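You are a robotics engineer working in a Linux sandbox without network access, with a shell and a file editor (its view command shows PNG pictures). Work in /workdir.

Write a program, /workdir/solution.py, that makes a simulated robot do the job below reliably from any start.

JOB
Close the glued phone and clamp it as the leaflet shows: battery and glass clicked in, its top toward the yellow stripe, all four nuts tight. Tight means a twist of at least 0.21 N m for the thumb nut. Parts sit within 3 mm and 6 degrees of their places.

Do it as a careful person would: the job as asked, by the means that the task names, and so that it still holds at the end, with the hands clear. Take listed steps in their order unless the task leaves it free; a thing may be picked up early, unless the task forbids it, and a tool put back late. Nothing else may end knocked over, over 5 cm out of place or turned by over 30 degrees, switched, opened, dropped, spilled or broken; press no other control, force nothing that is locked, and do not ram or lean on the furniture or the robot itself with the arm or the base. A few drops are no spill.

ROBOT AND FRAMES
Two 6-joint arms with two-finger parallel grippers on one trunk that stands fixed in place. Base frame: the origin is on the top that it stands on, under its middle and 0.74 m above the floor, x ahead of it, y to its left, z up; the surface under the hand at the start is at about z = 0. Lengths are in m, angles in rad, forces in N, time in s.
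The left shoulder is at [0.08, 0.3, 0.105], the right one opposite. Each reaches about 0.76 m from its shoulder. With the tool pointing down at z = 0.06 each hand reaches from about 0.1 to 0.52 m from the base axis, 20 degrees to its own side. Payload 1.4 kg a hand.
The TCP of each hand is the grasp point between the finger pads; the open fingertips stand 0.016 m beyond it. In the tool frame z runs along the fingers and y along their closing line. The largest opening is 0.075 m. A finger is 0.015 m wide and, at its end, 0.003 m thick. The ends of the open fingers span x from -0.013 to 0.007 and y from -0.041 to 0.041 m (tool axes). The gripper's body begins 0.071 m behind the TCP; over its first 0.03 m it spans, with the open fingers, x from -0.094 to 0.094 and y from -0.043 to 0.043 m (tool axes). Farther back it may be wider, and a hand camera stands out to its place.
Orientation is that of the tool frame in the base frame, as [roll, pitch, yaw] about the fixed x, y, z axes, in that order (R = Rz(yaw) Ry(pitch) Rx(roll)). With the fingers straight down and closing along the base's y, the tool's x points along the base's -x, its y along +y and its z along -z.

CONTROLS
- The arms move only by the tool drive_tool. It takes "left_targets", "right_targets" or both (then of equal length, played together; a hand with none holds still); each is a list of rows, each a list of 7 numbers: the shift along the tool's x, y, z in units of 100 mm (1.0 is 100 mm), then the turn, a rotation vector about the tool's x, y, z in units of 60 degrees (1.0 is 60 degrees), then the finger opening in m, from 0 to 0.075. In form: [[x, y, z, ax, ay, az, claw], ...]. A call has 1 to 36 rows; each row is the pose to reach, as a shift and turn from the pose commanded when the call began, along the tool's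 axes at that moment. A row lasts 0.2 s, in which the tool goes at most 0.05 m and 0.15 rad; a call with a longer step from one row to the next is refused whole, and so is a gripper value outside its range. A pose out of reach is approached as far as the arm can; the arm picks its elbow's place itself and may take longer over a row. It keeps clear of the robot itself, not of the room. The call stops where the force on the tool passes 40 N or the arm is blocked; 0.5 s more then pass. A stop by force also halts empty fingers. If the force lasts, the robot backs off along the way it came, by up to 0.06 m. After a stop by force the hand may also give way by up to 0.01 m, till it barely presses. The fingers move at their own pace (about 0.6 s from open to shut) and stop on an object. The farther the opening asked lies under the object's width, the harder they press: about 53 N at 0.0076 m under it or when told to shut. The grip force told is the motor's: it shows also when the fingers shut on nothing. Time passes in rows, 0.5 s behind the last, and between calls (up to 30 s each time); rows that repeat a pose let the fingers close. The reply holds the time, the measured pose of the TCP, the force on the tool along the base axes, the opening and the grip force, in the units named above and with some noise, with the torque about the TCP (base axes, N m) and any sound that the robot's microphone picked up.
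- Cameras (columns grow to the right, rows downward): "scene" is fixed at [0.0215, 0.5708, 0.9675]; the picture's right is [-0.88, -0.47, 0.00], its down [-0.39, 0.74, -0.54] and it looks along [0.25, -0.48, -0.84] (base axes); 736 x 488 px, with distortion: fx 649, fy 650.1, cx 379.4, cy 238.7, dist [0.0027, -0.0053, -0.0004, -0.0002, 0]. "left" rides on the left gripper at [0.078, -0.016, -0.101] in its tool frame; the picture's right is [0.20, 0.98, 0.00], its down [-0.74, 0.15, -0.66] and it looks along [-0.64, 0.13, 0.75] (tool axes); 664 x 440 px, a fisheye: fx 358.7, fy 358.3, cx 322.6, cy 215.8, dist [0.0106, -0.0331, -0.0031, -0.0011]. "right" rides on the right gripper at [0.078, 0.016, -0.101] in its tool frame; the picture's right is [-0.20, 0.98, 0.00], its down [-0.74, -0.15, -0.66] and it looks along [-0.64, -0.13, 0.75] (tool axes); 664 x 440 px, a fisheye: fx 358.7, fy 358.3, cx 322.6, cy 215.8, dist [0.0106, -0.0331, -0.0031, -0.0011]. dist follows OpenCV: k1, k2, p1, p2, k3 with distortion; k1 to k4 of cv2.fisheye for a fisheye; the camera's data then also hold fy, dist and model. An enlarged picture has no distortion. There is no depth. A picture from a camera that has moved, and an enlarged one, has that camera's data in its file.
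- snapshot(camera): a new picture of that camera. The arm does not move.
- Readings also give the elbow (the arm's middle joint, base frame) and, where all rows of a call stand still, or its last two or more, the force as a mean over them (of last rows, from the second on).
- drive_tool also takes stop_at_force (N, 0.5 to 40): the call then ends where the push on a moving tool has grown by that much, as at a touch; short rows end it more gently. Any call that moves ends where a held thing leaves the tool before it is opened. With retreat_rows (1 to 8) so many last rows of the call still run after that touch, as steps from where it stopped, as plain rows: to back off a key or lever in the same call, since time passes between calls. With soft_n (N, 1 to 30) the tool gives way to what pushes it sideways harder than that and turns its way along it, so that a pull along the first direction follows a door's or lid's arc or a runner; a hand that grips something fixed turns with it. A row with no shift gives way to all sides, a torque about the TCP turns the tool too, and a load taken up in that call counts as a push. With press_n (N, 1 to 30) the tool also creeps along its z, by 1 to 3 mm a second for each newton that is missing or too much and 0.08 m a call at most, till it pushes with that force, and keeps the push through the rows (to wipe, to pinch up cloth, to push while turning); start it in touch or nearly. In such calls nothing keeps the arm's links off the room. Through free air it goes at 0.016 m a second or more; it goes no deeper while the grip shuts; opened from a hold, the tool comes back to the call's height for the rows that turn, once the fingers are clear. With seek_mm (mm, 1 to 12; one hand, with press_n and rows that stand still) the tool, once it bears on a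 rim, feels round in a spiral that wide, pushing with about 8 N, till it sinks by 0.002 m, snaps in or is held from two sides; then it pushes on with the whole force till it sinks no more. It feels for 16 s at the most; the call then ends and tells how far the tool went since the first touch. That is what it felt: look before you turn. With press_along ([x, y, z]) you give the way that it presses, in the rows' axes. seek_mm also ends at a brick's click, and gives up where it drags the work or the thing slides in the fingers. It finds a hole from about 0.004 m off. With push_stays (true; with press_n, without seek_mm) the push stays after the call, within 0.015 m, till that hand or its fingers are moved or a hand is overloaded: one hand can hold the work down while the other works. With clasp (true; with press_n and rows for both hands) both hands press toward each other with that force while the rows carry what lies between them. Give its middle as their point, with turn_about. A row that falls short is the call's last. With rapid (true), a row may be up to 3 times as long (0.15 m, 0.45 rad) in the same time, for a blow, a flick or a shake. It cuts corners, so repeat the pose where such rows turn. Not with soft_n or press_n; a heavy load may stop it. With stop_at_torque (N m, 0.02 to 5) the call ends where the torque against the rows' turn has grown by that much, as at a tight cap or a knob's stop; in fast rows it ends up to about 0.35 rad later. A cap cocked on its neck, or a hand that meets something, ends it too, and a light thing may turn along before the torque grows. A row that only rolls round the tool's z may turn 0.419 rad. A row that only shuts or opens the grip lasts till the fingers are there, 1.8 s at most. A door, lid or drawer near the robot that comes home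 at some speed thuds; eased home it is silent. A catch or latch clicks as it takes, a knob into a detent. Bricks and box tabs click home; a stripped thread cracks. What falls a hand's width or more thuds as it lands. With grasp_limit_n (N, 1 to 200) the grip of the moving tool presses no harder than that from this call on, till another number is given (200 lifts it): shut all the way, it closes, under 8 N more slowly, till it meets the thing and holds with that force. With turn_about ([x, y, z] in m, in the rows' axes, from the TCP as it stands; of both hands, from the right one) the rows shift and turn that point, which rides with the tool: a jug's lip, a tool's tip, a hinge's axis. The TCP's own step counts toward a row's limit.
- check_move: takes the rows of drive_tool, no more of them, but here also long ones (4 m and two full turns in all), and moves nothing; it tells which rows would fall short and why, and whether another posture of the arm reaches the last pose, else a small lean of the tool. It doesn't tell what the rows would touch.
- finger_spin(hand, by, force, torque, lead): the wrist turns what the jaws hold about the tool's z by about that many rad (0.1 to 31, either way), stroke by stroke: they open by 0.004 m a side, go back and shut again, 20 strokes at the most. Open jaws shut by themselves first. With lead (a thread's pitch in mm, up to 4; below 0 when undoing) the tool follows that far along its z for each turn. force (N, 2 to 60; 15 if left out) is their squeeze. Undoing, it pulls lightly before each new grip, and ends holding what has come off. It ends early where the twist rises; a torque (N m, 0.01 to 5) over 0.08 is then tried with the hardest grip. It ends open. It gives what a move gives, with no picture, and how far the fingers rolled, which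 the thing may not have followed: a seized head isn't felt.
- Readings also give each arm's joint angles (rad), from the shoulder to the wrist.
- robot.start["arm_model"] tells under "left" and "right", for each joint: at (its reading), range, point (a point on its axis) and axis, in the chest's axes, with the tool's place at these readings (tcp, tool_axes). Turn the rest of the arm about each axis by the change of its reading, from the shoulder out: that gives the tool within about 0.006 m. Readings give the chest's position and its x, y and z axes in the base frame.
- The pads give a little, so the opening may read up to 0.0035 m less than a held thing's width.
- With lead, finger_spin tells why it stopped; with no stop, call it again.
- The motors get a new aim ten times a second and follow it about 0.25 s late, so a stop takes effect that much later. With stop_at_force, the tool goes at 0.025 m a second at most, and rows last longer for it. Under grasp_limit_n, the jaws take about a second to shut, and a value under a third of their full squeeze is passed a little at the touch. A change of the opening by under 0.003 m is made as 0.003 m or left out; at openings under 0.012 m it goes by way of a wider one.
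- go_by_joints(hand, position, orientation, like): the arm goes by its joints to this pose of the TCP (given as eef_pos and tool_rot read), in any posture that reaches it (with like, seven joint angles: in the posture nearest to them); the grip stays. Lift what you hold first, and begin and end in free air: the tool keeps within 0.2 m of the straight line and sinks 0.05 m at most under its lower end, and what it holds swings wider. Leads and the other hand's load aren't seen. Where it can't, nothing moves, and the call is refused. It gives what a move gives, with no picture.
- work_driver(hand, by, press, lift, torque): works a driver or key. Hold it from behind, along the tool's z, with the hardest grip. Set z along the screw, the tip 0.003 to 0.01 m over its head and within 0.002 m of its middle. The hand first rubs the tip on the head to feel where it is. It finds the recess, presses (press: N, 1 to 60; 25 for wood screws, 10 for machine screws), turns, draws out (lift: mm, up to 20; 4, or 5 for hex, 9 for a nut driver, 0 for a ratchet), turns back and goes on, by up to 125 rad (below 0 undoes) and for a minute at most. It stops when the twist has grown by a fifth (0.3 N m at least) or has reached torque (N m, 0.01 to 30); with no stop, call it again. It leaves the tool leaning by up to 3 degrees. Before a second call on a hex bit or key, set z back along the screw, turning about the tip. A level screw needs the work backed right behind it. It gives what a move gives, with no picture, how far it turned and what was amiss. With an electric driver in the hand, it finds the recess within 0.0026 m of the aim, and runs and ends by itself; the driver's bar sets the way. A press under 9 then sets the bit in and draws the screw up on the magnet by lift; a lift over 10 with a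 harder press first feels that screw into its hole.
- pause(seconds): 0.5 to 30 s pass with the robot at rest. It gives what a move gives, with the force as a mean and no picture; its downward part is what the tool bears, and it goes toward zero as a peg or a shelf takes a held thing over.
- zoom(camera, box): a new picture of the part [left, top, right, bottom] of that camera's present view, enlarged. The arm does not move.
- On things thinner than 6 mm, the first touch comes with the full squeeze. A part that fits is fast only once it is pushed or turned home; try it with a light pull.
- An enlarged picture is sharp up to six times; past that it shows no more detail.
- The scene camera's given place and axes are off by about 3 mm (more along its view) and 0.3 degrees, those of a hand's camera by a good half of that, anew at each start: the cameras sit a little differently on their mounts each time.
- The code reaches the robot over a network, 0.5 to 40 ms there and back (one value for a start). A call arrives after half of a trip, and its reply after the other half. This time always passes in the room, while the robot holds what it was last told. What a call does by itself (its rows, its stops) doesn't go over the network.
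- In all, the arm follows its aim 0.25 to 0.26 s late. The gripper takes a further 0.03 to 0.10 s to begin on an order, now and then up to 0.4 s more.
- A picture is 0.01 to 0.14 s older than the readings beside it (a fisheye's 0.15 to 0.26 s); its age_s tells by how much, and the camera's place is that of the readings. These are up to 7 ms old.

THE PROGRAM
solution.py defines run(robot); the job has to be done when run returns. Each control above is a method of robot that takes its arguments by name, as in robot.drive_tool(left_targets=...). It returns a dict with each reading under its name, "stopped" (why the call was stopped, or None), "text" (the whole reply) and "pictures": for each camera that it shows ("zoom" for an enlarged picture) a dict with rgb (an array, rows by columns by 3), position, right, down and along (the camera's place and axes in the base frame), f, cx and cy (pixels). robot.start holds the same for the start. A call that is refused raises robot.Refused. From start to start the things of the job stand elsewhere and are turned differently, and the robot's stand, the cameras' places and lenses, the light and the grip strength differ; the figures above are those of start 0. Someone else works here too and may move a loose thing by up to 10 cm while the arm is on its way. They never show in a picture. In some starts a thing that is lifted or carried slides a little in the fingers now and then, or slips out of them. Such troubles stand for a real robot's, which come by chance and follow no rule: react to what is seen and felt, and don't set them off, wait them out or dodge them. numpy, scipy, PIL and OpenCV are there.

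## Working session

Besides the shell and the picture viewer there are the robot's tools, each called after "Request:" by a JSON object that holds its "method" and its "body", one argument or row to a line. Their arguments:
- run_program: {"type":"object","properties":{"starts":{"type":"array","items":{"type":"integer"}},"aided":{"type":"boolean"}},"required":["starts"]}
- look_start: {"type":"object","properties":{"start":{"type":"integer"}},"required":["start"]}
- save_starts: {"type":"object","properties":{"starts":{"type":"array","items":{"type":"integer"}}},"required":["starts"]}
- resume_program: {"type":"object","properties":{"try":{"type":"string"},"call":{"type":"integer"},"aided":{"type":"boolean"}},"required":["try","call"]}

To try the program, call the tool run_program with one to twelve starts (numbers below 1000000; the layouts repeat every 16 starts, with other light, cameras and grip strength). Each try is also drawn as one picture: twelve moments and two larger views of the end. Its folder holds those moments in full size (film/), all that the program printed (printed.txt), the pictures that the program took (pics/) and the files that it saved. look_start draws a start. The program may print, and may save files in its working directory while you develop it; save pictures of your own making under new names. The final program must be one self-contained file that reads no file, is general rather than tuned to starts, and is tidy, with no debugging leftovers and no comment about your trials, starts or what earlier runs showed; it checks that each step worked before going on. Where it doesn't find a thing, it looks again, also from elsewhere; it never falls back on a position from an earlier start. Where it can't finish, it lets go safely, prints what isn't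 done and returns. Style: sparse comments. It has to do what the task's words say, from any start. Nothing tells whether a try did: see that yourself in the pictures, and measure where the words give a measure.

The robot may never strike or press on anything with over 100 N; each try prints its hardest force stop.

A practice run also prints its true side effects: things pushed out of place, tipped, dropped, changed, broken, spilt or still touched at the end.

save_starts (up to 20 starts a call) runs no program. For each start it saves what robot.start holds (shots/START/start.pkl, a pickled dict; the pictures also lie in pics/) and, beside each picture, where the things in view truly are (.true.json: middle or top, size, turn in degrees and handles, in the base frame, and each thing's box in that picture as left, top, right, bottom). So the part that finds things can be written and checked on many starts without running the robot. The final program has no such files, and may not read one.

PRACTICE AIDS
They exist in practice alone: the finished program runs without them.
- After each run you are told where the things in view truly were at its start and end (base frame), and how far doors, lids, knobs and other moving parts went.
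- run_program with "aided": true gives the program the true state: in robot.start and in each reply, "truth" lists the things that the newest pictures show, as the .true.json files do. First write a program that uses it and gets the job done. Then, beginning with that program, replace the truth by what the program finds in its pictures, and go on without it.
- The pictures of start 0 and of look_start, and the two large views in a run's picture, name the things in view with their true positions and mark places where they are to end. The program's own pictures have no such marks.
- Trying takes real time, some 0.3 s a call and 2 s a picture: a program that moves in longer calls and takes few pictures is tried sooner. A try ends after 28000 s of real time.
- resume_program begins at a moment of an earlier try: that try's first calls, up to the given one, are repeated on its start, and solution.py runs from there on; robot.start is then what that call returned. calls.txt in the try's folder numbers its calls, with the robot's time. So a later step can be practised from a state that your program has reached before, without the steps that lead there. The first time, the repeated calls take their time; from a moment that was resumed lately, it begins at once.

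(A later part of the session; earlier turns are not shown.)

```bash
cd /workdir; cat src/i_fasten.py src/gg_survey.py
```

```text
# ---------------------------------------------------------------- clicking in and screwing down

CLICK = 1.5 * MM
PITCH = 1 * MM
NUT_RESTS, NUT_RUNS = 5.7 * MM, 0.15 * MM
NUT_ROOM = 11 * MM
TIGHT = 0.35
NOTCH = 5 * DEG


class Fastening(Handling):
    def __init__(self, robot):
        super().__init__(robot)
        self.drag = {arm: [0.05] for arm in self.arms}

    def press(self, slot, x):
        """Pushes on the part with the fingertips, harder and harder till it snaps."""
        def goal(lift):
            return self.base.pose @ slot.seat @ shift(x, 0, slot.kind.height + lift) @ grip.pose

        terrain, choices = self.terrain(without=[slot.part]), []
        for arm in self.arms:
            for grip in (Grip((0, 0, 0, yaw, 13, 0), tilt) for yaw in range(0, 360, 30) for tilt in TILTS):
                cost = strain(arm, goal(0)[None], 20 * MM, grip.width, terrain)[0] + 2 * grip.cost + 0.3 * (not arm.busy)
                if np.isfinite(cost) and leeway(arm.loaded(arm.joints(goal(0)), -36 * UP)) > 0:
                    choices.append((cost, arm, grip))
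        if not choices:
            raise Trouble("out of reach")
        _, arm, grip = min(choices, key=lambda c: c[0])
        self.travel(arm, goal(30 * MM), grip.width)
        self.see_base(arm)
        arm.glide(goal(4 * MM), 6 * MM)
        self.see_base(arm)
        arm.settle(goal(4 * MM), [1.5, 1.5, 2, 2, 2, 4])
        arm.glide(goal(-2 * MM), 2 * MM)
        touch, push = inverse(arm.name, arm.reading), 0.0
        for level in (8, 12, 16, 20, 23, 26, 29, 32, 34):
            start, push = push, push + np.clip(level - arm.force[2], 1, 9)
            if arm.send([arm.loaded(touch, -f * UP) for f in (*np.linspace(start, push, 3), push, push)]):
                push = 0.0
            if not push or "snap" in self.wire.sounds:
                break
        arm.send([arm.loaded(touch, -f * UP) for f in np.linspace(push, -2, 6)])
        self.withdraw(arm)

    def click_in(self, slot):
        """Presses till the part is heard to snap and seen to have sunk; a part that won't is placed anew."""
        while True:
            off = self.inspect(slot)
            if off[2] < (-0.3 if "snap" in self.wire.sounds else -1.1):
                break
            if slot.tries == 3 or slot.kind is BATTERY and np.abs(off[:2]).max() > 1.3:
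                self.vacate(slot)
                raise Trouble(f"the {slot.kind.name} won't click in")
            self.wire.sounds, slot.tries = "", slot.tries + 1
            self.press(slot, (0, 18 * MM, -18 * MM)[slot.tries - 1])
            slot.seat = raised(slot.seat, -CLICK * (1 if "snap" in self.wire.sounds else 0.3))
        self.wire.sounds = ""

    def spans(self, arm, grip, slot, terrain):
        """For each like turn of the nut, how far the hand can turn on clockwise from there."""
        yaws = yaw_of(slot.seat) + np.arange(0, 2 * np.pi - NOTCH / 2, NOTCH)
        poses = self.above(slot, 0) @ np.array([turn("z", yaw) for yaw in yaws]) @ grip.pose
        able = np.isfinite(strain(arm, poses, 20 * MM, grip.width + NUT_ROOM, terrain))
        spans = np.cumprod([np.roll(able, k) for k in range(len(yaws))], 0)[1:].sum(0) * NOTCH
        return yaws[::6], spans[::6]

    def twist(self, arm, grip, slot, start, end, **options):
        """Turns the hand about a stud from one (yaw, lift) to another."""
        start, end = np.array(start), np.array(end)
        pace = 0.33 if abs(grip.tilt) < 6 * DEG else 0.2
        steps = (start + s * (end - start) for s in easing(abs(end - start)[0] / pace))
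        way = [arm.joints(self.above(slot, lift) @ turn("z", yaw) @ grip.pose) for yaw, lift in steps]
        return arm.attempt(way, rapid=True, **options)

    def engage(self, move):
        """Starts the thread with the nut still in the grip that brought it."""
        arm, slot = move.arm, move.slot
        self.assign(arm.held, slot, move.way_out, NUT_RESTS)
        arm.held = None
        yaws, spans = self.spans(arm, move.grip, slot, self.terrain(without=[slot.part]))
        span = np.clip(spans[0], 60 * DEG, 150 * DEG)
        sunk = span / (2 * np.pi) * PITCH
        self.twist(arm, move.grip, slot, (yaws[0], slot.drop), (yaws[0] - span, slot.drop - sunk), stop_at_torque=0.3)
        slot.seat = raised(slot.seat, -sunk) @ turn("z", -span)
        arm.set_jaws(move.grip.width + NUT_ROOM, rest=1)
        self.withdraw(arm)

    def stroke(self, arm, grip, slot, first, last, lift):
        """Turns the gripped nut fast while it is far from the bar, then by steps; returns the yaw reached and the twist."""
        def at(yaw):
            return yaw, lift - (first - yaw) / (2 * np.pi) * PITCH - (1 * MM if lift > NUT_RESTS - 0.6 * MM else 0)

        yaw, twist = max(last, first - max(lift - NUT_RUNS, 0) / PITCH * 2 * np.pi), 0.0
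        if yaw < first and self.twist(arm, grip, slot, at(first), at(yaw), stop_at_torque=0.3):
            now = yaw_of(inv(self.base.pose) @ arm.pose @ inv(grip.pose))
            return first - np.clip(wrap(first - now - 2) + 2, 0, first - last), twist
        if yaw == last and lift > 1.5 * MM:
            self.drag[arm].append(arm.torque[2])
        while yaw > last and twist < TIGHT:
            yaw, before = max(last, yaw - np.clip((TIGHT + 0.05 - twist) / 0.016, 3, 20) * DEG), yaw
            if self.twist(arm, grip, slot, at(before), at(yaw)):
                break
            twist = arm.torque[2] - np.median(self.drag[arm])
        return yaw, twist

    def tighten(self, slot):
        lift, terrain, choices = self.inspect(slot)[2] * MM, self.terrain(without=[slot.part]), []
        for arm in self.arms:
            for grip in kind_grips(NUT):
                yaws, spans = self.spans(arm, grip, slot, terrain)
                worth = spans.max() / DEG - 25 * grip.cost - 3 * abs(grip.tilt) / DEG + 20 * arm.busy
                choices += [(worth, arm, grip, yaws[spans.argmax()], spans.max())] if spans.max() > 29 * DEG else []
        if not choices:
            raise Trouble("out of reach")
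        _, arm, grip, first, span = max(choices, key=lambda c: c[0])
        last = first - (span + DEG) // (30 * DEG) * 30 * DEG

        def ready(height):
            return self.above(slot, lift + height) @ turn("z", first) @ grip.pose

        self.travel(arm, ready(24 * MM), grip.width + NUT_ROOM)
        self.see_base(arm)
        arm.settle(ready(20 * MM), [1.5, 1.5, 5, 2, 2, 3])
        arm.glide(ready(0), 5 * MM)
        idle, lowest, seen = 0.0, lift, np.inf
        while idle < 800 * DEG:
            if lift < max(seen - 0.9 * MM, 1.2 * MM) or idle > 400 * DEG:
                off = self.see_seat(arm, slot, np.array([0.4, 0.4, 0.7, 0.3, 0.3, 8]), 6)
                if off is None:
                    raise Trouble("can't see the nut")
                lift = seen = off[2] * MM
                if lift < lowest - 0.3 * MM:
                    idle, lowest = 0.0, lift
            arm.settle(ready(0.8 * MM), [1.4, 1.4, 2.4, 1.5, 1.5, 3], tries=4)
            arm.set_jaws(0.0, rest=1)
            if abs(arm.opening - grip.width + 1 * MM) > 3.5 * MM:
                raise Trouble("missed the grip")
            yaw, twist = self.stroke(arm, grip, slot, first, last, lift)
            lift -= (first - yaw) / (2 * np.pi) * PITCH
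            slot.seat = raised(slot.pose, lift) @ turn("z", yaw)
            arm.set_jaws(grip.width + NUT_ROOM, rest=1)
            if twist >= TIGHT:
                self.withdraw(arm)
                if self.inspect(slot)[2] > 0.8:
                    raise Trouble("the nut jams above the bar")
                return
            idle += max(first - yaw, 60 * DEG)
            if self.twist(arm, grip, slot, (yaw, lift), (first, lift)):
                raise Trouble("the hand is blocked")
        raise Trouble("the nut doesn't go down")


# ---------------------------------------------------------------- the job

class Job(Fastening):
    def __init__(self, robot):
        super().__init__(robot)
        self.move = None

    def advance(self, kind):
        """One step toward having all parts of this kind in place."""
        self.seek(BASE)
        if self.move and self.move.arm.held:
            self.unload()
        slot = next((s for s in self.slots if s.kind is kind and s.part and not s.done), None)
        if slot:
            {BATTERY: self.click_in, GLASS: self.click_in, NUT: self.tighten}.get(kind, self.inspect)(slot)
            slot.done = True
            return
        self.seek(kind)
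        move = self.move = self.choose(kind)
        if not move:
            for part in [p for p in self.lying() if p.kind is kind]:
                self.forget(part)
            raise Trouble(f"can't get at the {kind.name}")
        self.take(move)
        if not move.slot:
            return self.set_down(move.arm, move.way_out)
        self.failed[move.slot, move.arm, move.grip] += 1
        self.insert(move.arm, move.slot, move.way_out)
        if kind is NUT:
            return self.engage(move)
        self.assign(move.part, move.slot, move.way_out)
        self.wire.sounds = ""
        self.let_go(move.arm)

    def unload(self):
        """Puts what is in the hand on the table."""
        move = self.move
        move.part.pose = move.arm.pose @ move.arm.grip
        aside = self.put_down(move.part, {(move.arm, move.grip): (0.0, None)})
        if not aside:
            raise Stuck(f"no room to put the {move.part.kind.name} down")
        self.set_down(move.arm, aside.way_out)

    def recover(self):
        """Gets the hands free after a step went wrong, and notes a part that has slipped out."""
        self.wire.pause()
        move = self.move
        if move and move.arm.held and move.arm.opening < move.grip.width - 5 * MM:
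            move.part.pose, move.arm.held = move.arm.pose @ move.arm.grip, None
            if move.slot and norm((move.part.pose - self.above(move.slot, 0))[:2, 3]) < 8 * MM:
                self.assign(move.part, move.slot, move.way_out, NUT_RESTS * (move.slot.kind is NUT))
            else:
                self.forget(move.part)
        for arm in self.arms:
            if arm.held:
                arm.glide(raised(arm.pose, max(0.09 - arm.pose[2, 3], 0)), 5 * MM)
            elif arm.busy and arm.pose[2, 3] < 0.1:
                self.let_go(arm)

    def persist(self, action, done):
        for _ in range(14):
            try:
                while not done():
                    action()
                return
            except Stuck:
                raise
            except Trouble as trouble:
                reason = trouble
                try:
                    self.recover()
                except Trouble:
                    continue
        raise Stuck(reason)

    def assemble(self):
        self.persist(self.survey, lambda: self.surveyed)
        for kind in (CRADLE, PHONE, BATTERY, GLASS, PAD, SLEEVE, BAR, NUT):
            self.persist(lambda: self.advance(kind), lambda: all(s.done for s in self.slots if s.kind is kind))
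        # A nut may have slackened as the other end of its bar was drawn down.
        for slot in self.slots[-4:]:
            slot.done = False
        self.persist(lambda: self.advance(NUT), lambda: all(s.done for s in self.slots))

    def retire(self):
        """Leaves the hands empty and clear of the work."""
        for action in [self.recover, lambda: self.move and self.move.arm.held and self.unload(),
                       *(lambda arm=arm: self.park(arm) for arm in self.arms)]:
            try:
                action()
            except Trouble:
                continue


def run(robot):
    job = Job(robot)
    try:
        job.assemble()
    except Trouble as trouble:
        print(f"Stopped: {trouble}. Not done:", ", ".join(s.kind.name for s in job.slots if not s.done))
    else:
        print("The phone is closed and clamped.")
    job.retire()


# ---------------------------------------------------------------- finding things

ANYWHERE = np.array([3e4, 3e4, 0, 0, 0, 1e4])
HALF_TABLE = 0.65


class Survey(Bench):
    def __init__(self, robot):
        super().__init__(robot)
        self.leaflet = self.spots = self.probe = None
        self.views, self.mats, self.surveyed = [], [], False

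    def find_leaflet(self):
        """The leaflet stands at the middle of the table's far side; a wall runs along the table's left edge."""
        for eye in [self.scene, self.scene, *self.arms]:
            picture, fits = self.wire.picture(eye.name), []
            for x in np.arange(0.42, 0.72, 0.03):
                for y in np.arange(-0.33, 0.34, 0.03):
                    fits.append(Body(LEAFLET, inv(eye.camera()) @ shift(x, y, 0), spread=loose(15, 15, 2, 0.3, 0.3, 1)))
                    fit([picture], fits[-1:], (24, 12, 5))
            best = max(fits, key=lambda b: b.matched)
            if best.support > 0.62:
                self.leaflet = shift(*(eye.camera() @ best.pose)[:2, 3], 0)
                break
            for arm in self.arms:
                self.park(arm)
        else:
            raise Trouble("can't find the leaflet")
        slabs = [(rect(x - 12, 250, -222, 222), (x + 4) * 1.75) for x in range(0, 150, 4)]
        slabs += [(rect(-900, 400, HALF_TABLE / MM - 10, 1200), 300), (rect(190, 500, -1200, 1200), 300)]
        self.fixtures += [apply(self.leaflet, MM * np.c_[outline, np.full(4, z)]) for outline, z in slabs]
        grid = np.array([(x, y, 0) for x in np.arange(0.06, 0.68, 0.02) for y in np.arange(-0.9, 0.9, 0.02)])
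        self.spots = grid[self.on_table(grid, 0.03)]

    def on_table(self, points, margin=0.0):
        x, y, _ = apply(inv(self.leaflet), points).T
        behind = (x > -margin) & (np.abs(y) < 0.21 + margin)
        return (np.abs(y) < HALF_TABLE - margin) & (x < 0.2 - margin) & (np.asarray(points).T[0] > margin) & ~behind

    def in_view(self, eye, camera, points):
        X = apply(inv(camera), points)
        shown = self.first[eye.name].shows(X, 8)
        for body in eye.hand() if eye is not self.scene else ():
            back = inv(body.pose)
            shown[shown] = ~body.shape.hides(back[:3, 3], apply(back, X[shown]), 1 * MM)
        return shown

    def list_views(self, arm):
        """High poses of a hand, each with the spots of the table that it shows well."""
        terrain, cloud, root = self.terrain(), hand_cloud(WIDE_OPEN), ROOT[arm.name] * [1, 1, 0]
        for az in np.arange(-105, 106, 15) * DEG:
            for r in (0.16, 0.22, 0.28, 0.34, 0.40):
                for roll in np.arange(-90, 91, 45) * DEG:
                    poses = np.array([tool_down(root + [r * np.cos(az), r * np.sin(az), z], az + roll) for z in (0.17, 0.15, 0.13)])
                    q = arm.joints(poses)
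                    good = (leeway(q) > 2 * DEG) & (terrain.clearance(poses, cloud, 25) > 0.02)
                    T = poses[good.argmax()]
                    if good.any() and T[0, 3] > 0.1 and T[1, 3] * np.sign(root[1]) > -0.08 and terrain.elbow_room(arm, q[good])[0]:
                        camera = T @ arm.mount
                        shown = np.linalg.norm(self.spots - camera[:3, 3], axis=1) < 1.6 * camera[2, 3]
                        for x, y in ring(0, 0, 0.03, 4):
                            shown[shown] = self.in_view(arm, camera, self.spots[shown] + [x, y, 0])
                        self.views.append((arm, T, q[good.argmax()], shown))

    # ------------------------------------------------------------ one picture

    def guesses(self, eye, picture, kinds):
        """Where the marks of these kinds stand out: the kind, and the mark's pose before the camera."""
        camera = eye.camera()
        spots = self.spots[self.in_view(eye, camera, self.spots)]
        if eye is not self.scene:
            spots = spots[np.linalg.norm(spots - camera[:3, 3], axis=1) < 2 * camera[2, 3]]
        if not len(spots):
            return
        low = spots.min(0) - 0.06
        colours = top_view(picture, camera, low, spots.max(0) + 0.06, 15 * MM)
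        for kind in kinds:
            found = np.array([flat(*(low[:2] + cell * CELL), 15 * MM, yaw) for cell, yaw in marks(colours, kind)]).reshape(-1, 4, 4)
            found = inv(camera) @ found[self.in_view(eye, camera, found[:, :3, 3]) & self.on_table(found[:, :3, 3])]
            found = [T for T in found if tinted(picture, kind, T @ shift(-kind.mark[1] * MM, 0, -kind.mark[2] * MM))]
            yield from ((kind, T) for T in found[:12 if kind is SLEEVE else 6])

    def taken(self, eye, kind, T):
        """Whether a known thing already accounts for what is seen there."""
        for part in self.lying():
            off = apply(inv(part.pose), T[:3, 3])[:2]
            if part.kind is kind:
                spread = self.belief.expect(eye, part)[1][:2]
                if off @ np.linalg.solve(spread @ spread.T + np.eye(2) * (8 * MM) ** 2, off) < 9:
                    return True
            if part.kind is not BASE and kind is not BAR and part.kind.radius > kind.radius:
                if (np.abs(off) < 0.8 * part.kind.size[:2]).all():
                    return True
        return any(s.part and s.kind is kind and norm((self.base.pose @ s.seat - T)[:2, 3]) < 28 * MM for s in self.slots)

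    def confirm(self, eye, picture, kind, mark, height, sigma):
        """Fits a kind at a guess, as lying at this height, and looks closer; returns the new part or None."""
        origin, mark = eye.camera()[:3, 3], eye.camera() @ mark
        ray = mark[:3, 3] - origin
        place = origin + ray * (height + kind.mark[2] * MM - origin[2]) / ray[2]
        turns = {1: (0, 180), 12: (0, 10, 20)}.get(kind.turns, (0,))
        poses = [flat(*place[:2], height, yaw_of(mark) + a * DEG) @ shift(-kind.mark[1] * MM, 0, 0) for a in turns]
        if any(self.taken(eye, kind, T) for T in poses):
            return None
        part = self.probe = self.probe or Part(self.belief, kind, poses[0], sigma)
        part.kind = kind

        def attempt(T):
            part.put(T, np.maximum(sigma, ANYWHERE))
            self.belief.pin(eye, part, 6)
            return self.match(eye, [picture], part, tries=3)

        bodies, gain = attempt(max(poses, key=lambda T: attempt(T)[0][part].matched) if len(poses) > 1 else poses[0])
        body = bodies[part]
        if not self.proven(body, kind, 0.1) or not tinted(picture, kind, body.pose):
            return None
        fit([self.zoom(eye, apply(eye.camera() @ body.pose, kind.shape.points))], list(bodies.values()), (2, 1.2))
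        if not self.proven(body, kind) or self.taken(eye, kind, eye.camera() @ body.pose):
            return None
        self.parts.append(part)
        self.probe = None
        self.trust(eye, part, bodies, gain)
        return part

    @staticmethod
    def proven(body, kind, grace=0.0):
        enough = 0.3 if kind is BASE else 0.7 if kind.radius < 0.05 else 0.55
        return body.support > kind.proof - grace and body.shown > enough and norm(body.z) < 5

    def review(self, eye, picture):
        """Learns about the arm from the known parts in a picture, and drops those that are gone."""
        for part in sorted(self.lying(), key=lambda p: -p.kind.radius):
            camera = eye.camera()
            if self.in_view(eye, camera, part.pose[None, :3, 3])[0]:
                bodies, gain = self.match(eye, [picture], part)
                if self.proven(bodies[part], part.kind):
                    self.trust(eye, part, bodies, gain)
                elif eye is not self.scene and bodies[part].shown > 0.8 and norm((camera - part.pose)[:3, 3]) < 1.6 * camera[2, 3]:
                    if not self.look(eye, part):
                        self.forget(part)

    def spot(self, eye, kinds, laid_out=False):
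        """Adds the new parts of these kinds that a picture shows; laid out, they are still where they were put for the job."""
        picture = self.wire.picture(eye.name)
        self.review(eye, picture)
        for kind, mark in list(self.guesses(eye, picture, kinds)):
            if kind is BASE:
                rests = [] if self.base in self.parts else [(0, ON_TABLE)]
            elif laid_out and kind is not PAD:
                rests = [(0 if kind.mat is None else STAND, ON_TABLE)]
            else:
                rests = [(5 * MM, ANYHOW)]
                if self.base and norm((eye.camera() @ mark - self.base.pose)[:2, 3]) < BASE.radius:
                    rests += [(z * MM, ANYHOW) for z in (18, 32, 46)]
            for height, sigma in rests:
                part = self.confirm(eye, picture, kind, mark, height, sigma)
                if part:
                    self.base = part if kind is BASE else self.base
                    if kind.mat is not None and abs(part.pose[2, 3] - STAND) < 4 * MM and not part.moves:
                        self.mats.append(apply(part.pose, MM * np.c_[kind.mat, np.zeros(4)]))
                    break

    # ------------------------------------------------------------ many pictures

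    def missing(self):
        """The kinds of which fewer parts are known than the job takes."""
        return [k for k in KINDS if sum(p.kind is k for p in self.parts) < max(sum(s.kind is k for s in self.slots), 1)]

    def search(self, kinds, found, near=None, laid_out=False, limit=36):
        """Goes from view to view, the most promising first, till found() holds."""
        def worth(view):
            arm, _, q, shown = view
            return need[shown].sum() / (1 + 0.25 * np.abs(q - arm.link)[[0, 5]].sum() + 0.4 * (not arm.busy))

        need, views = np.ones(len(self.spots)), list(self.views)
        if near is not None:
            need += 40 * np.exp(-(np.linalg.norm(self.spots - near, axis=1) / 0.11) ** 2)
        for _ in range(limit):
            if found():
                break
            arm, T, _, shown = views.pop(int(np.argmax([worth(view) for view in views])))
            self.travel(arm, T, None if arm.held else WIDE_OPEN)
            self.spot(arm, kinds, laid_out)
            need[shown] *= 0.15
        return found()

    def seek(self, kind):
        """Makes sure that a loose part of this kind is known."""
        def found():
            return any(p.kind is kind for p in self.lying())

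        near = self.lost.get(kind, self.leaflet[:3, 3] - [0.2, 0, 0] if kind is BASE else None)
        for limit in (6, 30):
            if not self.search([kind], found, near, limit=limit):
                for arm in self.arms:
                    self.park(arm)
                self.spot(self.scene, [kind])
        if not found():
            raise Stuck(f"can't find the {kind.name}")

    def calibrate(self, arm):
        """Views the base with the wrist rolled three ways."""
        terrain, root = self.terrain(), ROOT[arm.name] * [1, 1, 0]
        out = (self.base.pose[:3, 3] - root) * [1, 1, 0]
        for roll, height in ((0, 0.14), (55, 0.13), (-55, 0.12), (0, 0.11)):
            p = root + unit(out) * min(norm(out) - 0.03, 0.46) + height * UP
            T = tool_down(p, np.arctan2(out[1], out[0]) + roll * DEG * (1 if norm(out) < 0.52 else 0.6))
            if terrain.clearance(arm.model(arm.reach(T), arm.x)[None], hand_cloud(WIDE_OPEN), 15)[0] > 0.01:
                self.travel(arm, T)
                self.look(arm, self.base, tries=14)

    def survey(self):
        if not self.views:
            self.find_leaflet()
            for arm in self.arms:
                self.park(arm)
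                self.wire.pause()
                self.find_fingers(arm, [self.first[arm.name], self.wire.picture(arm.name)])
            for arm in self.arms:
                self.list_views(arm)
        self.spot(self.scene, [BASE])
        self.seek(BASE)
        for arm in sorted(self.arms, key=lambda a: norm(self.base.pose[:3, 3] - ROOT[a.name])):
            self.calibrate(arm)
        self.search(KINDS, lambda: not self.missing(), laid_out=True, limit=22)
        self.surveyed = True
```

```bash
cd /workdir; cat src/c_parts.py dev/hooks.py dev/load.py dev/rep.sh dev/fake.py dev/t14.py
```

```text
# ---------------------------------------------------------------- the parts (mm; z = 0 at the foot)

X_AXIS, Y_AXIS = np.eye(3)[:2]
STUDS = [(-42, -55), (42, 55), (42, -55), (-42, 55)]
PLATE, STUD_TOP = 15, 60


def mirrored(shape, sign, a, b, n1, n2, outer, crease):
    m = np.array([1, sign, 1])
    a, b = (a, b)[::sign]
    shape.edge(m * a, m * b, m * unit(np.array(n1, float)), m * unit(np.array(n2, float)), outer, crease)


def base_shape():
    s = Shape(3.0, graze=0.4)
    s.prism(rect(-95, 95, -70, 70), 0.5, 14.5, DARK, None)
    s.decal(rect(-90.1, -82, -60, 60), 15.1, YELLOW)
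    s.spacing = 1.5
    for x, y in STUDS:
        s.block(ring(x, y, 2.5, 8), PLATE, STUD_TOP)
        s.rod(x, y, 3, 46, 59, ANY)
        s.rod(x, y, 2.7, 20, 43, ANY)
        s.decal(ring(x, y, 2.2, 10), 60.3, ANY)
        s.decal(ring(np.sign(x) * 42.7, np.sign(y) * 18, 1.4, 8), 22.3, BRIGHT)
    return s


def cradle_shape():
    s = Shape(1.5)
    floor, knee, top = 7.5, 19.5, 22.5
    s.block(rect(-22, 22, -36, 36), 0, floor)
    s.rim(rect(-22, 22, -36, 36), 0, GREEN, None, up=-1)
    s.corners(rect(-22, 22, -36, 36), 0, floor, GREEN)
    s.solid([[x, y, z] for y in (-36, 36) for x, z in [(14, floor), (22, floor), (22, top), (17, top), (14, knee)]])
    back, side = unit(np.array([-1.0, 0, 1])), (0, -1, 1)
    s.edge([-22, 36, floor], [-22, -36, floor], UP, -X_AXIS, GREEN, BRIGHT)
    s.edge([22, -36, top], [22, 36, top], UP, X_AXIS, GREEN, BRIGHT)
    s.edge([17, 36, top], [17, -36, top], UP, back, GREEN, BRIGHT)
    s.edge([14, 29.7, knee], [14, -29.7, knee], back, -X_AXIS, GREEN, BRIGHT)
    for g in (1, -1):
        s.solid([[x, g * y, z] for x in (-8, 14)
                 for y, z in [(29.7, floor), (36, floor), (36, top), (32.7, top), (29.7, knee)]])
        mirrored(s, g, [-8, 36, floor], [-22, 36, floor], UP, Y_AXIS, GREEN, BRIGHT)
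        mirrored(s, g, [14, 36, top], [-8, 36, top], UP, Y_AXIS, GREEN, BRIGHT)
        mirrored(s, g, [22, 36, top], [17, 36, top], UP, Y_AXIS, GREEN, BRIGHT)
        mirrored(s, g, [-8, 36, top], [-8, 32.7, top], UP, -X_AXIS, GREEN, BRIGHT)
        mirrored(s, g, [-8, 32.7, top], [14, 32.7, top], UP, side, None, BRIGHT)
        mirrored(s, g, [-8, 29.7, knee], [14, 29.7, knee], side, -Y_AXIS, None, BRIGHT)
        mirrored(s, g, [-8, 36, floor], [-8, 36, top], Y_AXIS, -X_AXIS, GREEN, None)
        mirrored(s, g, [22, 36, floor], [22, 36, top], X_AXIS, Y_AXIS, GREEN, None)
        s.hole(-8, g * 18, 3.7, floor, -GREEN / 2 - BRIGHT)
    return s


def phone_shape():
    s = Shape(2.0)
    outline = rounded(64, 29, 8)
    s.block(outline, 0, 1.3)
    for g in (1, -1):
        s.block(rect(-58, 58, *sorted([g * 27.6, g * 29])), 0, 7)
        s.block(rect(*sorted([g * 62.6, g * 64]), -23, 23), 0, 7)
    s.rim(outline, 0.2, COPPER, None, up=-1)
    for inset, cue in ((0.36, -BRIGHT), (1.08, BRIGHT)):
        s.decal(rounded(64 - inset, 29 - inset, 8 - inset), 7.1, cue)
    s.spacing = 1.0
    for inlay, cue in ((rect(-59, -41.1, -24, 24), GREEN), (rect(45.45, 58.45, -23, 23), DARK)):
        s.block(inlay, 1.3, 4.45)
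        s.rim(inlay, 4.45, cue, None)
        s.rim(inlay, 1.4, cue, None, up=-1)
    for chip in (rect(-55.4, -46.5, 9.5, 18.5), rect(-55.9, -44.05, -20, -0.1)):
        s.decal(chip, 5.03, -GREEN)
    return s


def battery_shape():
    """A box whose edges are rounded, each in facets of 30 degrees."""
    s, r = Shape(graze=0.0), 0.9
    s.block(rect(-38.7, 38.7, -16.7, 16.7), 0.3, 3.7)
    for out, half, length in [(g * axis, *size) for g in (1, -1) for axis, *size in ((X_AXIS, 39, 16), (Y_AXIS, 17, 38))]:
        along, s.spacing = np.cross(UP, out) * length, length / 16
        for angle in range(15, 180, 30):
            n1, n, n2 = (np.cos(a * DEG) * UP + np.sin(a * DEG) * out for a in (angle - 15, angle, angle + 15))
            at = (half - r) * out + (4 - r if angle < 90 else r) * UP + r * n
            s.edge(at - along, at + along, n1, n2, WHITE if angle < 90 else BLUE, BRIGHT if angle == 45 else None)
    return s


def glass_shape():
    s = Shape(2.0)
    s.prism(rounded(64, 29, 7.7), 1.5, 4, WHITE, None)
    s.decal(rect(-48, 52, -26, 26), 4, -WHITE)
    s.edge([-26, -24, 4], [-26, 24, 4], UP, UP, None, YELLOW)
    s.decal(rect(-57.6, -54.6, -9, 9), 4, -BRIGHT)
    return s


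def pad_shape():
    s = Shape(2.0)
    outline = rounded(63.5, 28.5, 8)
    s.block(outline, 0, 10)
    s.rim(outline, 10, (BLUE + WHITE) / 2, BRIGHT)
    s.rim(outline, 0, COPPER, None, up=-1)
    for a, b in zip(outline, np.roll(outline, -1, 0)):
        n = unit(np.array([b[1] - a[1], a[0] - b[0], 0]))
        s.edge([*a, 4.2], [*b, 4.2], n, n, None, -COPPER)
    s.prism(rect(-17.5, 17.5, -8.8, 8.8), 10, 25.5, -BRIGHT, None)
    return s


def sleeve_shape():
    s = Shape(1.0)
    s.block(ring(0, 0, 10), 0, 28)
    s.rim(ring(0, 0, 10.03, 40), 28, ANY, ANY)
    s.rim(ring(0, 0, 10.03, 40), 0, ANY, None, up=-1)
    s.rod(0, 0, 10, 1, 27, ANY)
    s.hole(0, 0, 3.6, 28)
    return s


def bar_shape():
    s = Shape(1.5)
    s.prism(rect(-10, 10, -67, 67), 0, 10, BLUE)
    for y in (-55, 55):
        s.hole(0, y, 3.8, 10, -BLUE / 2 - BRIGHT)
    return s


def nut_shape():
    s = Shape(1.0)
    s.prism(ring(0, 0, 14.1, 12), 5, 15, YELLOW, ANY)
    s.hole(0, 0, 3.4, 15)
    s.block(ring(0, 0, 8), 0, 5)
    s.rim(ring(0, 0, 8), 0, YELLOW, None, up=-1)
    return s


def finger_shape(g):
    """The finger on the +y (g = 1) or -y side, its pad at y = 0."""
    s = Shape(1.5, graze=0.02)
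    mirrored(s, g, [-7.15, -0.2, 13], [-44.1, 1.72, -29], -Y_AXIS, (-1, 0, 0.8), -BRIGHT, None)
    mirrored(s, g, [4, -0.2, 15], [-4, -0.2, 15], -Y_AXIS, UP, -BRIGHT, None)
    mirrored(s, g, [6.84, 3.7, 10], [7.19, 8.48, -16], (0, 1, 0.2), X_AXIS, -BRIGHT, None)
    mirrored(s, g, [7.28, 12.04, -23], [7.13, 21.39, -45], (0, 1, 0.5), X_AXIS, -BRIGHT, None)
    for sections in ([(15, -5.4, 0, 2.8), (-19, -35, 1.2, 9.5)], [(-19, -35, 1.2, 9.5), (-46, -59, 2.4, 22)],
                     [(-46, -59, 2.4, 22), (-62, -92, 2.8, 24)]):
        s.solid([[x, g * y, z] for z, back, inner, outer in sections for x in (back, 7.2) for y in (inner, outer)])
    return s


def palm_shape():
    s = Shape()
    s.block(rect(-94, 16, -50, 50), -100, -56)
    return s


def leaflet_shape():
    """Origin at the middle of its foot, x toward the wall that it leans to."""
    s, lean = Shape(8.0), 30 * DEG
    s.decal(rect(-210, 210, 0, 301), 0, WHITE)
    for dark in ([[-194, 206], [-123, 188], [-105, 228], [-169, 244]], [[-77, 33], [7, 10], [28, 57], [-47, 75]],
                 rect(81, 174, 11, 80)):
        s.decal(np.array(dark, float), 0, -BRIGHT)
    axes = np.array([[0, -1, 0], [np.sin(lean), 0, np.cos(lean)], [-np.cos(lean), 0, np.sin(lean)]])
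    s.edges[:, :6] = s.edges[:, :6] @ axes
    s.edges[:, 0, 2] += 2 * MM
    return s


FINGERS = {g: finger_shape(g) for g in (1, -1)}
PALM = palm_shape()
LEAFLET = leaflet_shape()
TIP = 16 * MM


class Kind:
    """A sort of part; lengths are given in mm.

    mark:  a patch that stands out from its surround: cue, x, z, length, width, gap to the surround, least contrast
    tint:  the log of red and of blue over green in that patch
    proof: the share of its edges that a picture has to show
    turns: how many turns about z leave it alike
    grips: x, y, height of the fingertips, yaw, width, cost
    give:  how far the fingertips may be off that height
    room:  how much wider than the part the fingers open to take it
    mat:   the dark mat on whose stand it is laid out"""

    def __init__(self, name, shape, mark, tint, proof, turns=1, grips=(), give=1.2, room=14, mat=None):
        self.name, self.shape, self.mark, self.tint, self.proof = name, shape, mark, np.array(tint), proof
        self.turns, self.grips, self.give, self.room, self.mat = turns, grips, give, room * MM, mat
        self.size = shape.points.max(0)
        self.height = self.size[2]
        self.radius = np.linalg.norm(shape.points[:, :2], axis=1).max()
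        self.alike = np.array([turn("z", 2 * np.pi * k / turns) for k in range(turns)])


BASE = Kind("base", base_shape(), (YELLOW, -86, 15, 6, 120, 6, 0.25), (0.22, -1.1), 0.6)
CRADLE = Kind("cradle", cradle_shape(), (GREEN, 0, 12, 44, 70, 10, 0.15), (-0.57, -0.37), 0.6, 1,
              [(18, 0, 10.5, yaw, 8, 0) for yaw in (90, -90)] + [(1, y, 10.5, 180, 6.3, 2) for y in (-32.85, 32.85)])
PHONE = Kind("phone", phone_shape(), (COPPER, 2, 2, 84, 54, 9, 0.1), (0.27, -0.46), 0.64, 1,
             [(0, 0, z, yaw, 58, cost) for yaw in (0, 180) for z, cost in ((-1, 0), (2, 1))], mat=rect(-85, 85, -47, 143))
BATTERY = Kind("battery", battery_shape(), (WHITE, 0, 4, 74, 32, 4, 0.08), (0, -0.01), 0.64, 2,
               [(0, 0, 0.8, 0, 34, 0)], 0.6, 8, mat=rect(-85, 85, -149, 149))
GLASS = Kind("glass", glass_shape(), (YELLOW, -37, 4, 20, 46, 3, 0.25), (0.25, -1.3), 0.82, 1,
             [(0, 0, 0.8, yaw, 58, 0) for yaw in (0, 180)], 0.6, mat=rect(-85, 85, -143, 47))
PAD = Kind("pad", pad_shape(), (-BRIGHT, 0, 20, 34, 18, 7, 0.25), (0, -0.02), 0.66, 2,
           [(0, 0, 13, 0, 17.6, 0), (0, 0, 13, 90, 35, 0.5)])
SLEEVE = Kind("sleeve", sleeve_shape(), (-BRIGHT, 0, 28, 5, 5, 2, 0.08), (0.03, -0.08), 0.72, 24, [(0, 0, 15, 0, 20, 0)], 1.6)
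BAR = Kind("bar", bar_shape(), (BLUE, 0, 8, 18, 128, 6, 0.25), (-0.33, 0.47), 0.8, 2,
           [(0, y, 2.5, 90, 20, abs(y) / 20) for y in (0, -20, 20)])
NUT = Kind("nut", nut_shape(), (YELLOW, 0, 13, 22, 22, 8, 0.2), (0.22, -0.9), 0.7, 12, [(0, 0, 4, 0, 27.3, 0)])
KINDS = [BASE, PHONE, GLASS, CRADLE, BAR, PAD, BATTERY, NUT, SLEEVE]
STAND = 12 * MM
import pickle,time,os,sys,traceback
np.set_printoptions(precision=2,suppress=True,linewidth=200)
NAMES={'clamp base':BASE,'end cradle':CRADLE,'glued phone':PHONE,'front glass':GLASS,'slim battery pack':BATTERY,'pressure pad':PAD,'clamp bar':BAR,'stop sleeve':SLEEVE,'thumb nut':NUT}
def truepose(t): return flat(*t['centre'][:2],t['foot_top_z'][0],(t['yaw']+15*(t['name']=='thumb nut'))*DEG)
def draw(pic,bodies,k=1,crop=False):
    e=Edges(pic,bodies); im=cv2.resize(pic.rgb,None,fx=k,fy=k,interpolation=cv2.INTER_CUBIC)
    if len(e.X)==0: return im
    o,s=e.search(3*e.pixel); hit=((abs(o)<1.32*e.pixel)&(s>0.15)).any(1)
    for (u,v),h in zip(e.uv,hit): cv2.circle(im,(int(((u+.5)*k-.5)*16),int(((v+.5)*k-.5)*16)),14,(0,255,255) if h else (255,0,0),-1,cv2.LINE_AA,4)
    if crop:
        lo=np.maximum(e.uv.min(0)-15,0)*k; hi=(e.uv.max(0)+15)*k; im=im[int(lo[1]):int(hi[1]),int(lo[0]):int(hi[0])]
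    return im
def tile(ims,name,cols=3,w=600,h=450):
    out=np.zeros((h*((len(ims)+cols-1)//cols),w*cols,3),'u1')
    for i,m in enumerate(ims):
        k=min(w/m.shape[1],h/m.shape[0]); m=cv2.resize(m,(int(m.shape[1]*k),int(m.shape[0]*k)),interpolation=cv2.INTER_AREA if k<1 else cv2.INTER_CUBIC)
        out[i//cols*h:i//cols*h+m.shape[0],i%cols*w:i%cols*w+m.shape[1]]=m
    cv2.imwrite(name,out[...,::-1])
class DEV: calls=0; truth=[]; lastfit=None; t0=time.time(); log=None; keys=set(); job=None; save=True
def log(*a):
    if DEV.log is None: DEV.log=open('log.txt','w',buffering=1)
    DEV.log.write(f'[{DEV.calls}] '+' '.join(str(x) for x in a)+'\n')
def install():
    global fit,print
    print=log
    _call=Wire.call
    def call(self,control,**k):
        DEV.calls+=1; r=_call(self,control,**k)
        if r.get('truth'): DEV.truth=r['truth']
        new=[x for x in r if x not in DEV.keys and 'times;' not in x and x!='taken' and 'allow a turn' not in x]
        if DEV.keys and new: log('NEWKEYS',{x:r[x] for x in new if x not in('pictures','truth')})
        DEV.keys|=set(r)
        if r.get('stopped'): log('STOP',r['stopped'])
        for line in r['text'].splitlines():
            if 'times;' not in line and not line.startswith(('stops so far','t:','force','mean','left_','right_','chest','taken','left joints','right joints')): log('TEXT',line)
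        return r
    Wire.call=call
    _fit=fit
    def fit(pictures,bodies,reach):
        _fit(pictures,bodies,reach); DEV.lastfit=bodies; DEV.nfit=getattr(DEV,'nfit',0)+1
    _match=Bench.match
    def match(self,eye,pictures,part,**k):
        t=time.process_time(); n0=getattr(DEV,'nfit',0); r,gain=_match(self,eye,pictures,part,**k); B=list(r.values()); m=r[part]; held=eye.held
        log(' obs',sys._getframe(1).f_code.co_name,eye.name,part.kind.name,'OK' if m.support>.6 else 'FAIL',f'sup {m.support:.2f} sh {m.shown:.2f} n {m.matched:.0f} z {norm(m.z):.1f}',np.round(m.delta/UNITS,1),
            *([f'held {r[held].support:.2f}',np.round(r['grip'].delta/UNITS,1)] if held else []),*[f'x {r[p].support:.2f}' for p in k.get('extra') or ()],f'fits {DEV.nfit-n0} {time.process_time()-t:.1f}s')
        os.makedirs('dbg',exist_ok=True); ims=[draw(p,B) for p in pictures]; H=max(i.shape[0] for i in ims)
        if sys._getframe(1).f_code.co_name!='attempt' or m.support>.5: cv2.imwrite(f'dbg/{DEV.calls:04d}_{part.kind.name}.jpg',np.hstack([np.pad(i,((0,H-i.shape[0]),(0,0),(0,0))) for i in ims])[...,::-1],[1,85])
        with open('obs.pkl','ab') as f: pickle.dump(dict(call=DEV.calls,eye=eye.name,kind=part.kind.name,id=int(part.index[0]),link=getattr(eye,'link',None),q=inverse(eye.name,eye.reading) if eye.name!='scene' else None,mount=eye.mount,T=m.pose,cov=m.spread@m.cov@m.spread.T,sup=m.support,part=part.pose,held=held and held.kind.name,
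            bodies=[(k2 if isinstance(k2,str) else k2.kind.name,b.pose,b.seen,b.support) for k2,b in r.items()],npics=len(pictures),truth=tr(part.kind)),f)
        return r,gain
    Bench.match=match
    _settle=Arm.settle
    def settle(self,goal,tolerance,point=(0,0,TIP),**k):
        a=self.miss(goal,point)/UNITS; r=_settle(self,goal,tolerance,point,**k); log(' settle',r,np.round(a,1),'->',np.round(self.miss(goal,point)/UNITS,1)); return r
    Arm.settle=settle
    def short(a):
        if isinstance(a,Move): return f'<{a.part.kind.name} {a.arm.name} tilt {a.grip.tilt/DEG:.0f} w {a.grip.width*1000:.0f} cost {a.cost:.1f} at {(a.part.pose[:3,3]*1000).round()} -> '+(f'slot {DEV.job.slots.index(a.slot)}>' if a.slot else f'table {(a.way_out[:2,3]*1000).round()}>')
        if isinstance(a,Slot): return f'slot{DEV.job.slots.index(a)}:{a.kind.name}'
        if isinstance(a,Part): return f'{a.kind.name}@{(a.pose[:3,3]*1000).round()}/{yaw_of(a.pose)/DEG:.0f}/{tilt_of(a.pose)/DEG:.0f}'
        if isinstance(a,Grip): return f'tilt{a.tilt/DEG:.0f}'
        if hasattr(a,'name'): return a.name
        if isinstance(a,Picture): return ''
        if isinstance(a,np.ndarray): return str((a[:3,3]*1000).round()) if a.shape==(4,4) else str(a.round(2)) if a.size<8 else '..'
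        if isinstance(a,(list,tuple)): return ','.join(map(short,a)) if len(a)<4 else '..'
        if isinstance(a,float): return f'{a:.4g}'
        return '' if callable(a) else str(a)[:40]
    def wrapm(c,n,pre=True,post=False):
        f=getattr(c,n)
        def g(self,*a,**k):
            if pre: log(n.upper(),*map(short,a))
            r=f(self,*a,**k)
            if post and (r is not None or post==2): log(' =',n,short(r),*([] if pre else ['|',*map(short,a[:3])]))
            return r
        setattr(c,n,g)
    for n in 'take set_down insert click_in press engage tighten unload recover retire forget calibrate vacate'.split(): wrapm(Job,n)
    for n in 'confirm offset find_fingers stroke'.split(): wrapm(Job,n,False,True)
    wrapm(Job,'see_seat',False,2); wrapm(Job,'travel')
    _init=Trouble.__init__
    def tinit(self,*a): _init(self,*a); log('TROUBLE',type(self).__name__,*a,'in',sys._getframe(1).f_code.co_name,sys._getframe(2).f_code.co_name)
    Trouble.__init__=tinit
    _send=Arm.send
    def send(self,*a,**k):
        r=_send(self,*a,**k); f=[sys._getframe(i).f_code.co_name for i in range(1,5)]
        if f[0]=='press' or 'twist' in f: log('  push' if f[0]=='press' else '  twist',self.force.round(1),self.torque.round(2),f'open {self.opening*1000:.1f} j6 {self.link[5]/DEG:.0f} z {self.pose[2,3]*1000:.1f}',self.wire.sounds)
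        return r
    Arm.send=send
    _adv=Job.advance
    def advance(self,kind):
        if DEV.save: save_state(self,kind.name)
        _adv(self,kind)
    Job.advance=advance
    _jinit=Job.__init__
    def jinit(self,robot): DEV.job=self; _jinit(self,robot)
    Job.__init__=jinit
def devrun(robot,resume=None):
    install()
    try:
        if resume:
            job=DEV.job=load_state(robot,*resume); real=Job.__new__; globals()['Job']=lambda r: job
        run(robot)
    except Exception:
        log('CRASH',traceback.format_exc()); raise
    finally:
        log('END t',DEV.job.wire.readings['t'],'real',round(time.time()-DEV.t0),'cpu',round(time.process_time()))
def tr(name):
    return [(t['centre'],t['yaw'],t['tilt'],t['foot_top_z']) for t in DEV.truth if NAMES.get(t['name']) is name]
class _P(pickle.Pickler):
    def persistent_id(self,o):
        if isinstance(o,type) and globals().get(o.__name__) is o: return o.__name__
        if isinstance(o,Kind): return o.name.upper()
        if o is DEV.robot: return '@robot'
        if isinstance(o,Grip):
            for k in KINDS[1:]:
                if o in kind_grips(k): return f'@grip {k.name.upper()} {kind_grips(k).index(o)}'
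    def reducer_override(self,o):
        if isinstance(o,Move): return Move,tuple(o)
        if isinstance(o,Counter): return Counter,(),None,None,iter(o.items())
        if not isinstance(o,type) and globals().get(type(o).__name__) is type(o):
            d=dict(o.__dict__)
            if 'blurs' in d: d['blurs']={}; d['rgb']=None
            return object.__new__,(type(o),),d
        return NotImplemented
class _U(pickle.Unpickler):
    def persistent_load(self,n):
        if n.startswith('@grip'): return kind_grips(globals()[n.split()[1]])[int(n.split()[2])]
        return DEV.robot if n=='@robot' else globals()[n]
def _new(c): return object.__new__(c)
def save_state(job,tag=''):
    DEV.robot=job.wire.robot; r=job.wire.readings
    job.wire.readings={k:v for k,v in r.items() if k not in('pictures','truth')}
    with open(f'state_{DEV.calls}.pkl','wb') as f: _P(f).dump(job)
    job.wire.readings=r; log('STATE',tag)
def load_state(robot,run,call):
    DEV.robot=robot; DEV.calls=call
    job=_U(open(f'/workdir/runs/{run}/state_{call}.pkl','rb')).load()
    if 't' in robot.start: job.wire.readings=robot.start
    return job
def loadpic(f):
    import json
    d=json.load(open(f+'.json')); d['rgb']=cv2.imread(f+'.png')[...,::-1].copy(); return Picture(d)
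def multifit(p,shape,T,spread,n=30):
    rng=np.random.default_rng(0); best=None
    for k in range(n):
        b=Body(shape,inv(p.pose)@T,spread=spread); b.z=rng.normal(size=len(b.z))
        fit([p],[b],(16,8,4,2,1.2))
        if best is None or b.matched>best.matched: best=b
    return best
def ortho(p,T,z,x0,x1,y0,y1,k=10,grid=True):
    xs=np.arange(x0,x1,1/k)+.5/k; ys=np.arange(y1,y0,-1/k)-.5/k; X,Y=np.meshgrid(xs,ys)
    uv=p.project(apply(T,np.stack([X,Y,np.full_like(X,z)],-1)*MM)).astype('f4')
    im=cv2.remap(p.rgb,uv,None,cv2.INTER_CUBIC)
    if grid:
        for x in range(int(np.ceil(x0)),int(x1)):
            u=int((x-x0)*k); cv2.line(im,(u,0),(u,12 if x%5==0 else 5),(255,255,0))
            if x%5==0: cv2.putText(im,str(x),(u-8,24),0,.35,(255,255,0))
        for y in range(int(np.ceil(y0)),int(y1)):
            v=int((y1-y)*k); cv2.line(im,(0,v),(12 if y%5==0 else 5,v),(255,255,0))
            if y%5==0: cv2.putText(im,str(y),(14,v+4),0,.35,(255,255,0))
    return im
import glob as _g
for _f in sorted(_g.glob('/workdir/src/*.py')): exec(compile(open(_f).read(),_f,'exec'))
exec(compile(open('/workdir/dev/hooks.py').read(),'hooks','exec'))
for d in /workdir/runs/$1_*; do echo "== $(basename $d) $(grep END $d/log.txt | tail -1)"; grep -E "TROUBLE|STOP|CRASH|FORGET|The phone|Stopped|Error|heard: [^s]" $d/log.txt | sed 's/TROUBLE Trouble/T/; s/; the commanded pose is now the measured one//; s/STOP stopped in row/STOP/' | awk '{k=$0; sub(/^\[[0-9]*\]/,"",k); if (c[k]++<2) print}' | cut -c1-${3:-130} | head -${2:-10}; done
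# offline check of the planner on all layouts, with true places
exec(open('/workdir/dev/load.py').read())
import json,glob
def things(s):
    out=[]
    for f in sorted(glob.glob(f'/workdir/shots/{s}/pics/*.true.json')):
        for t in json.load(open(f))['things']:
            if not any(o['name']==t['name'] and norm(np.array(o['centre'])-t['centre'])<0.004 for o in out): out.append(t)
    return out
class R: pass
def fakejob(s):
    r=R(); r.start=pickle.load(open(f'/workdir/shots/{s}/start.pkl','rb')); job=Job(r)
    job.wire.picture=lambda n,box=None: job.first[n]; job.find_leaflet()
    def add(k,T):
        p=Part(job.belief,k,T,ON_TABLE); job.parts.append(p)
        if k is BASE: job.base=p
        if k.mat is not None: job.mats.append(apply(T,MM*np.c_[k.mat,np.zeros(4)]))
    for t in things(s):
        if t['name'] in NAMES: add(NAMES[t['name']],truepose(t))
    if not any(p.kind is GLASS for p in job.parts): add(GLASS,[p for p in job.parts if p.kind is PHONE][0].pose@shift(0,0.096,0))
    return job
def dryrun(job):
    out=[]
    for slot0 in job.slots:
        kind=slot0.kind
        if not any(p.kind is kind for p in job.lying()):
            out.append('?'+kind.name); slot=[x for x in job.slots if x.kind is kind and not x.part][0]; job.assign(Part(job.belief,kind,np.eye(4),ON_TABLE),slot,np.eye(4)); continue
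        for _ in range(6):
            m=job.choose(kind)
            if not m or m.slot: break
            m.part.pose=m.way_out; m.part.moves+=1; out.append(f'>{m.part.kind.name[:3]}{m.arm.name[0]}{m.grip.tilt/DEG:.0f}/{m.cost:.1f}')
        if m and m.slot:
            job.assign(m.part,m.slot,m.way_out); x=''
            if kind is NUT:
                te=job.terrain(without=[m.part]); x='['+str(int(job.spans(m.arm,m.grip,m.slot,te)[1][0]/DEG))+' %d@%d]'%max((int(job.spans(a,g,m.slot,te)[1].max()/DEG),-abs(g.tilt/DEG)) for a in job.arms for g in kind_grips(NUT))
            if m.cost>1 or x: out.append(f'{kind.name[:3]}{m.arm.name[0]}{m.grip.tilt/DEG:.0f}/{m.cost:.1f}'+x)
        else:
            out.append(kind.name.upper()); job.assign([p for p in job.lying() if p.kind is kind][0],[x for x in job.slots if x.kind is kind and not x.part][0],np.eye(4))
    return ' '.join(out)
exec(open('/workdir/dev/fake.py').read())
for s in map(int,sys.argv[1:]):
    job=fakejob(s); t=time.time(); print(s,dryrun(job),f'{time.time()-t:.0f}s',flush=True)
```

```bash
cd /workdir; bash dev/rep.sh 021 9 150
```

```text
== 021_start33 [839] END t 908.5 real 1661 cpu 81
[807] T the part won't go in in insert g
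[809] T no clear way in route carry
[811] T no clear way in route carry
[835] TROUBLE Stuck no clear way in persist assemble
[835] Stopped: no clear way. Not done: bar, nut, nut, nut, nut
== 021_start34 [685] END t 753.1 real 1316 cpu 79
[158] FORGET phone@[390. 160.  12.]/-88/0
[158] T the phone isn't where it was in sight take
[651] FORGET base@[443. -97.   0.]/164/0
[651] T the base isn't where it was in see_base sight_load
[656] T no clear way in route carry
[658] T drive_tool refused: row 6 steps farther than a row can; nothing moved in call call
[658] T no clear way in route carry
[660] T drive_tool refused: row 6 steps farther than a row can; nothing moved in call call
[682] TROUBLE Stuck no clear way in persist assemble
== 021_start36 [1213] END t 1549.2 real 2787 cpu 135
[957] FORGET nut@[ 441. -627.   -1.]/4/0
[957] T the nut isn't where it was in sight take
[1210] The phone is closed and clamped.
== 021_start37 [168] END t 209.3 real 435 cpu 36
[132] T no clear way in route carry
[146] T no clear way in route carry
[165] TROUBLE Stuck no clear way in persist assemble
[165] Stopped: no clear way. Not done: cradle, phone, battery, glass, pad, sleeve, sleeve, sleeve, sleeve, bar, bar, nut, nut, nut, nut
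== 021_start39 [503] END t 569.4 real 1132 cpu 72
[342] FORGET pad@[ 460. -237.    5.]/123/9
[343] FORGET pad@[ 460. -237.    5.]/123/9
[343] T the pad isn't where it was in sight take
[486] T no clear way in route carry
[487] T no clear way in route carry
[500] TROUBLE Stuck no clear way in persist assemble
[500] Stopped: no clear way. Not done: sleeve, bar, bar, nut, nut, nut, nut
== 021_start41 [493] END t 560.5 real 1086 cpu 73
[80] FORGET cradle@[ 229. -307.    1.]/-73/0
[80] FORGET cradle@[ 229. -307.    1.]/-73/0
[80] T the cradle isn't where it was in sight take
[473] T no clear way in route carry
[477] T no clear way in route carry
[490] TROUBLE Stuck no clear way in persist assemble
[490] Stopped: no clear way. Not done: sleeve, bar, bar, nut, nut, nut, nut
== 021_start42 [1231] END t 1594.3 real 2762 cpu 128
[1228] The phone is closed and clamped.
== 021_start43 [547] END t 596.6 real 1147 cpu 74
[527] T no clear way in route carry
[531] T no clear way in route carry
[544] TROUBLE Stuck no clear way in persist assemble
[544] Stopped: no clear way. Not done: bar, bar, nut, nut, nut, nut
== 021_start45 [215] END t 225.5 real 444 cpu 31
[155] T drive_tool refused: row 1 steps farther than a row can; nothing moved in call call
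[158] T drive_tool refused: row 1 steps farther than a row can; nothing moved in call call
[210] TROUBLE Stuck drive_tool refused: row 1 steps farther than a row can; nothing moved in persist assemble
[210] Stopped: drive_tool refused: row 1 steps farther than a row can; nothing moved. Not done: cradle, phone, battery, glass, pad, sleeve, sleeve, sl
== 021_start46 [1193] END t 1522.2 real 2756 cpu 117
[1190] The phone is closed and clamped.
== 021_start47 [986] END t 1272.0 real 2320 cpu 113
[969] T no clear way in route carry
[970] T no clear way in route carry
[983] TROUBLE Stuck no clear way in persist assemble
[983] Stopped: no clear way. Not done: nut
== 021_start51 [800] END t 865.0 real 1389 cpu 73
[88] FORGET cradle@[189. 440.   0.]/-4/0
[88] FORGET cradle@[189. 440.   0.]/-4/0
[88] T the cradle isn't where it was in sight take
[557] T missed the grip in take g
[585] T missed the grip in take g
[764] T drive_tool refused: row 6 steps farther than a row can; nothing moved in call call
[770] T drive_tool refused: row 5 steps farther than a row can; nothing moved in call call
[776] T drive_tool refused: row 5 steps farther than a row can; nothing moved in call call
[794] T drive_tool refused: row 1 steps farther than a row can; nothing moved in call call
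```

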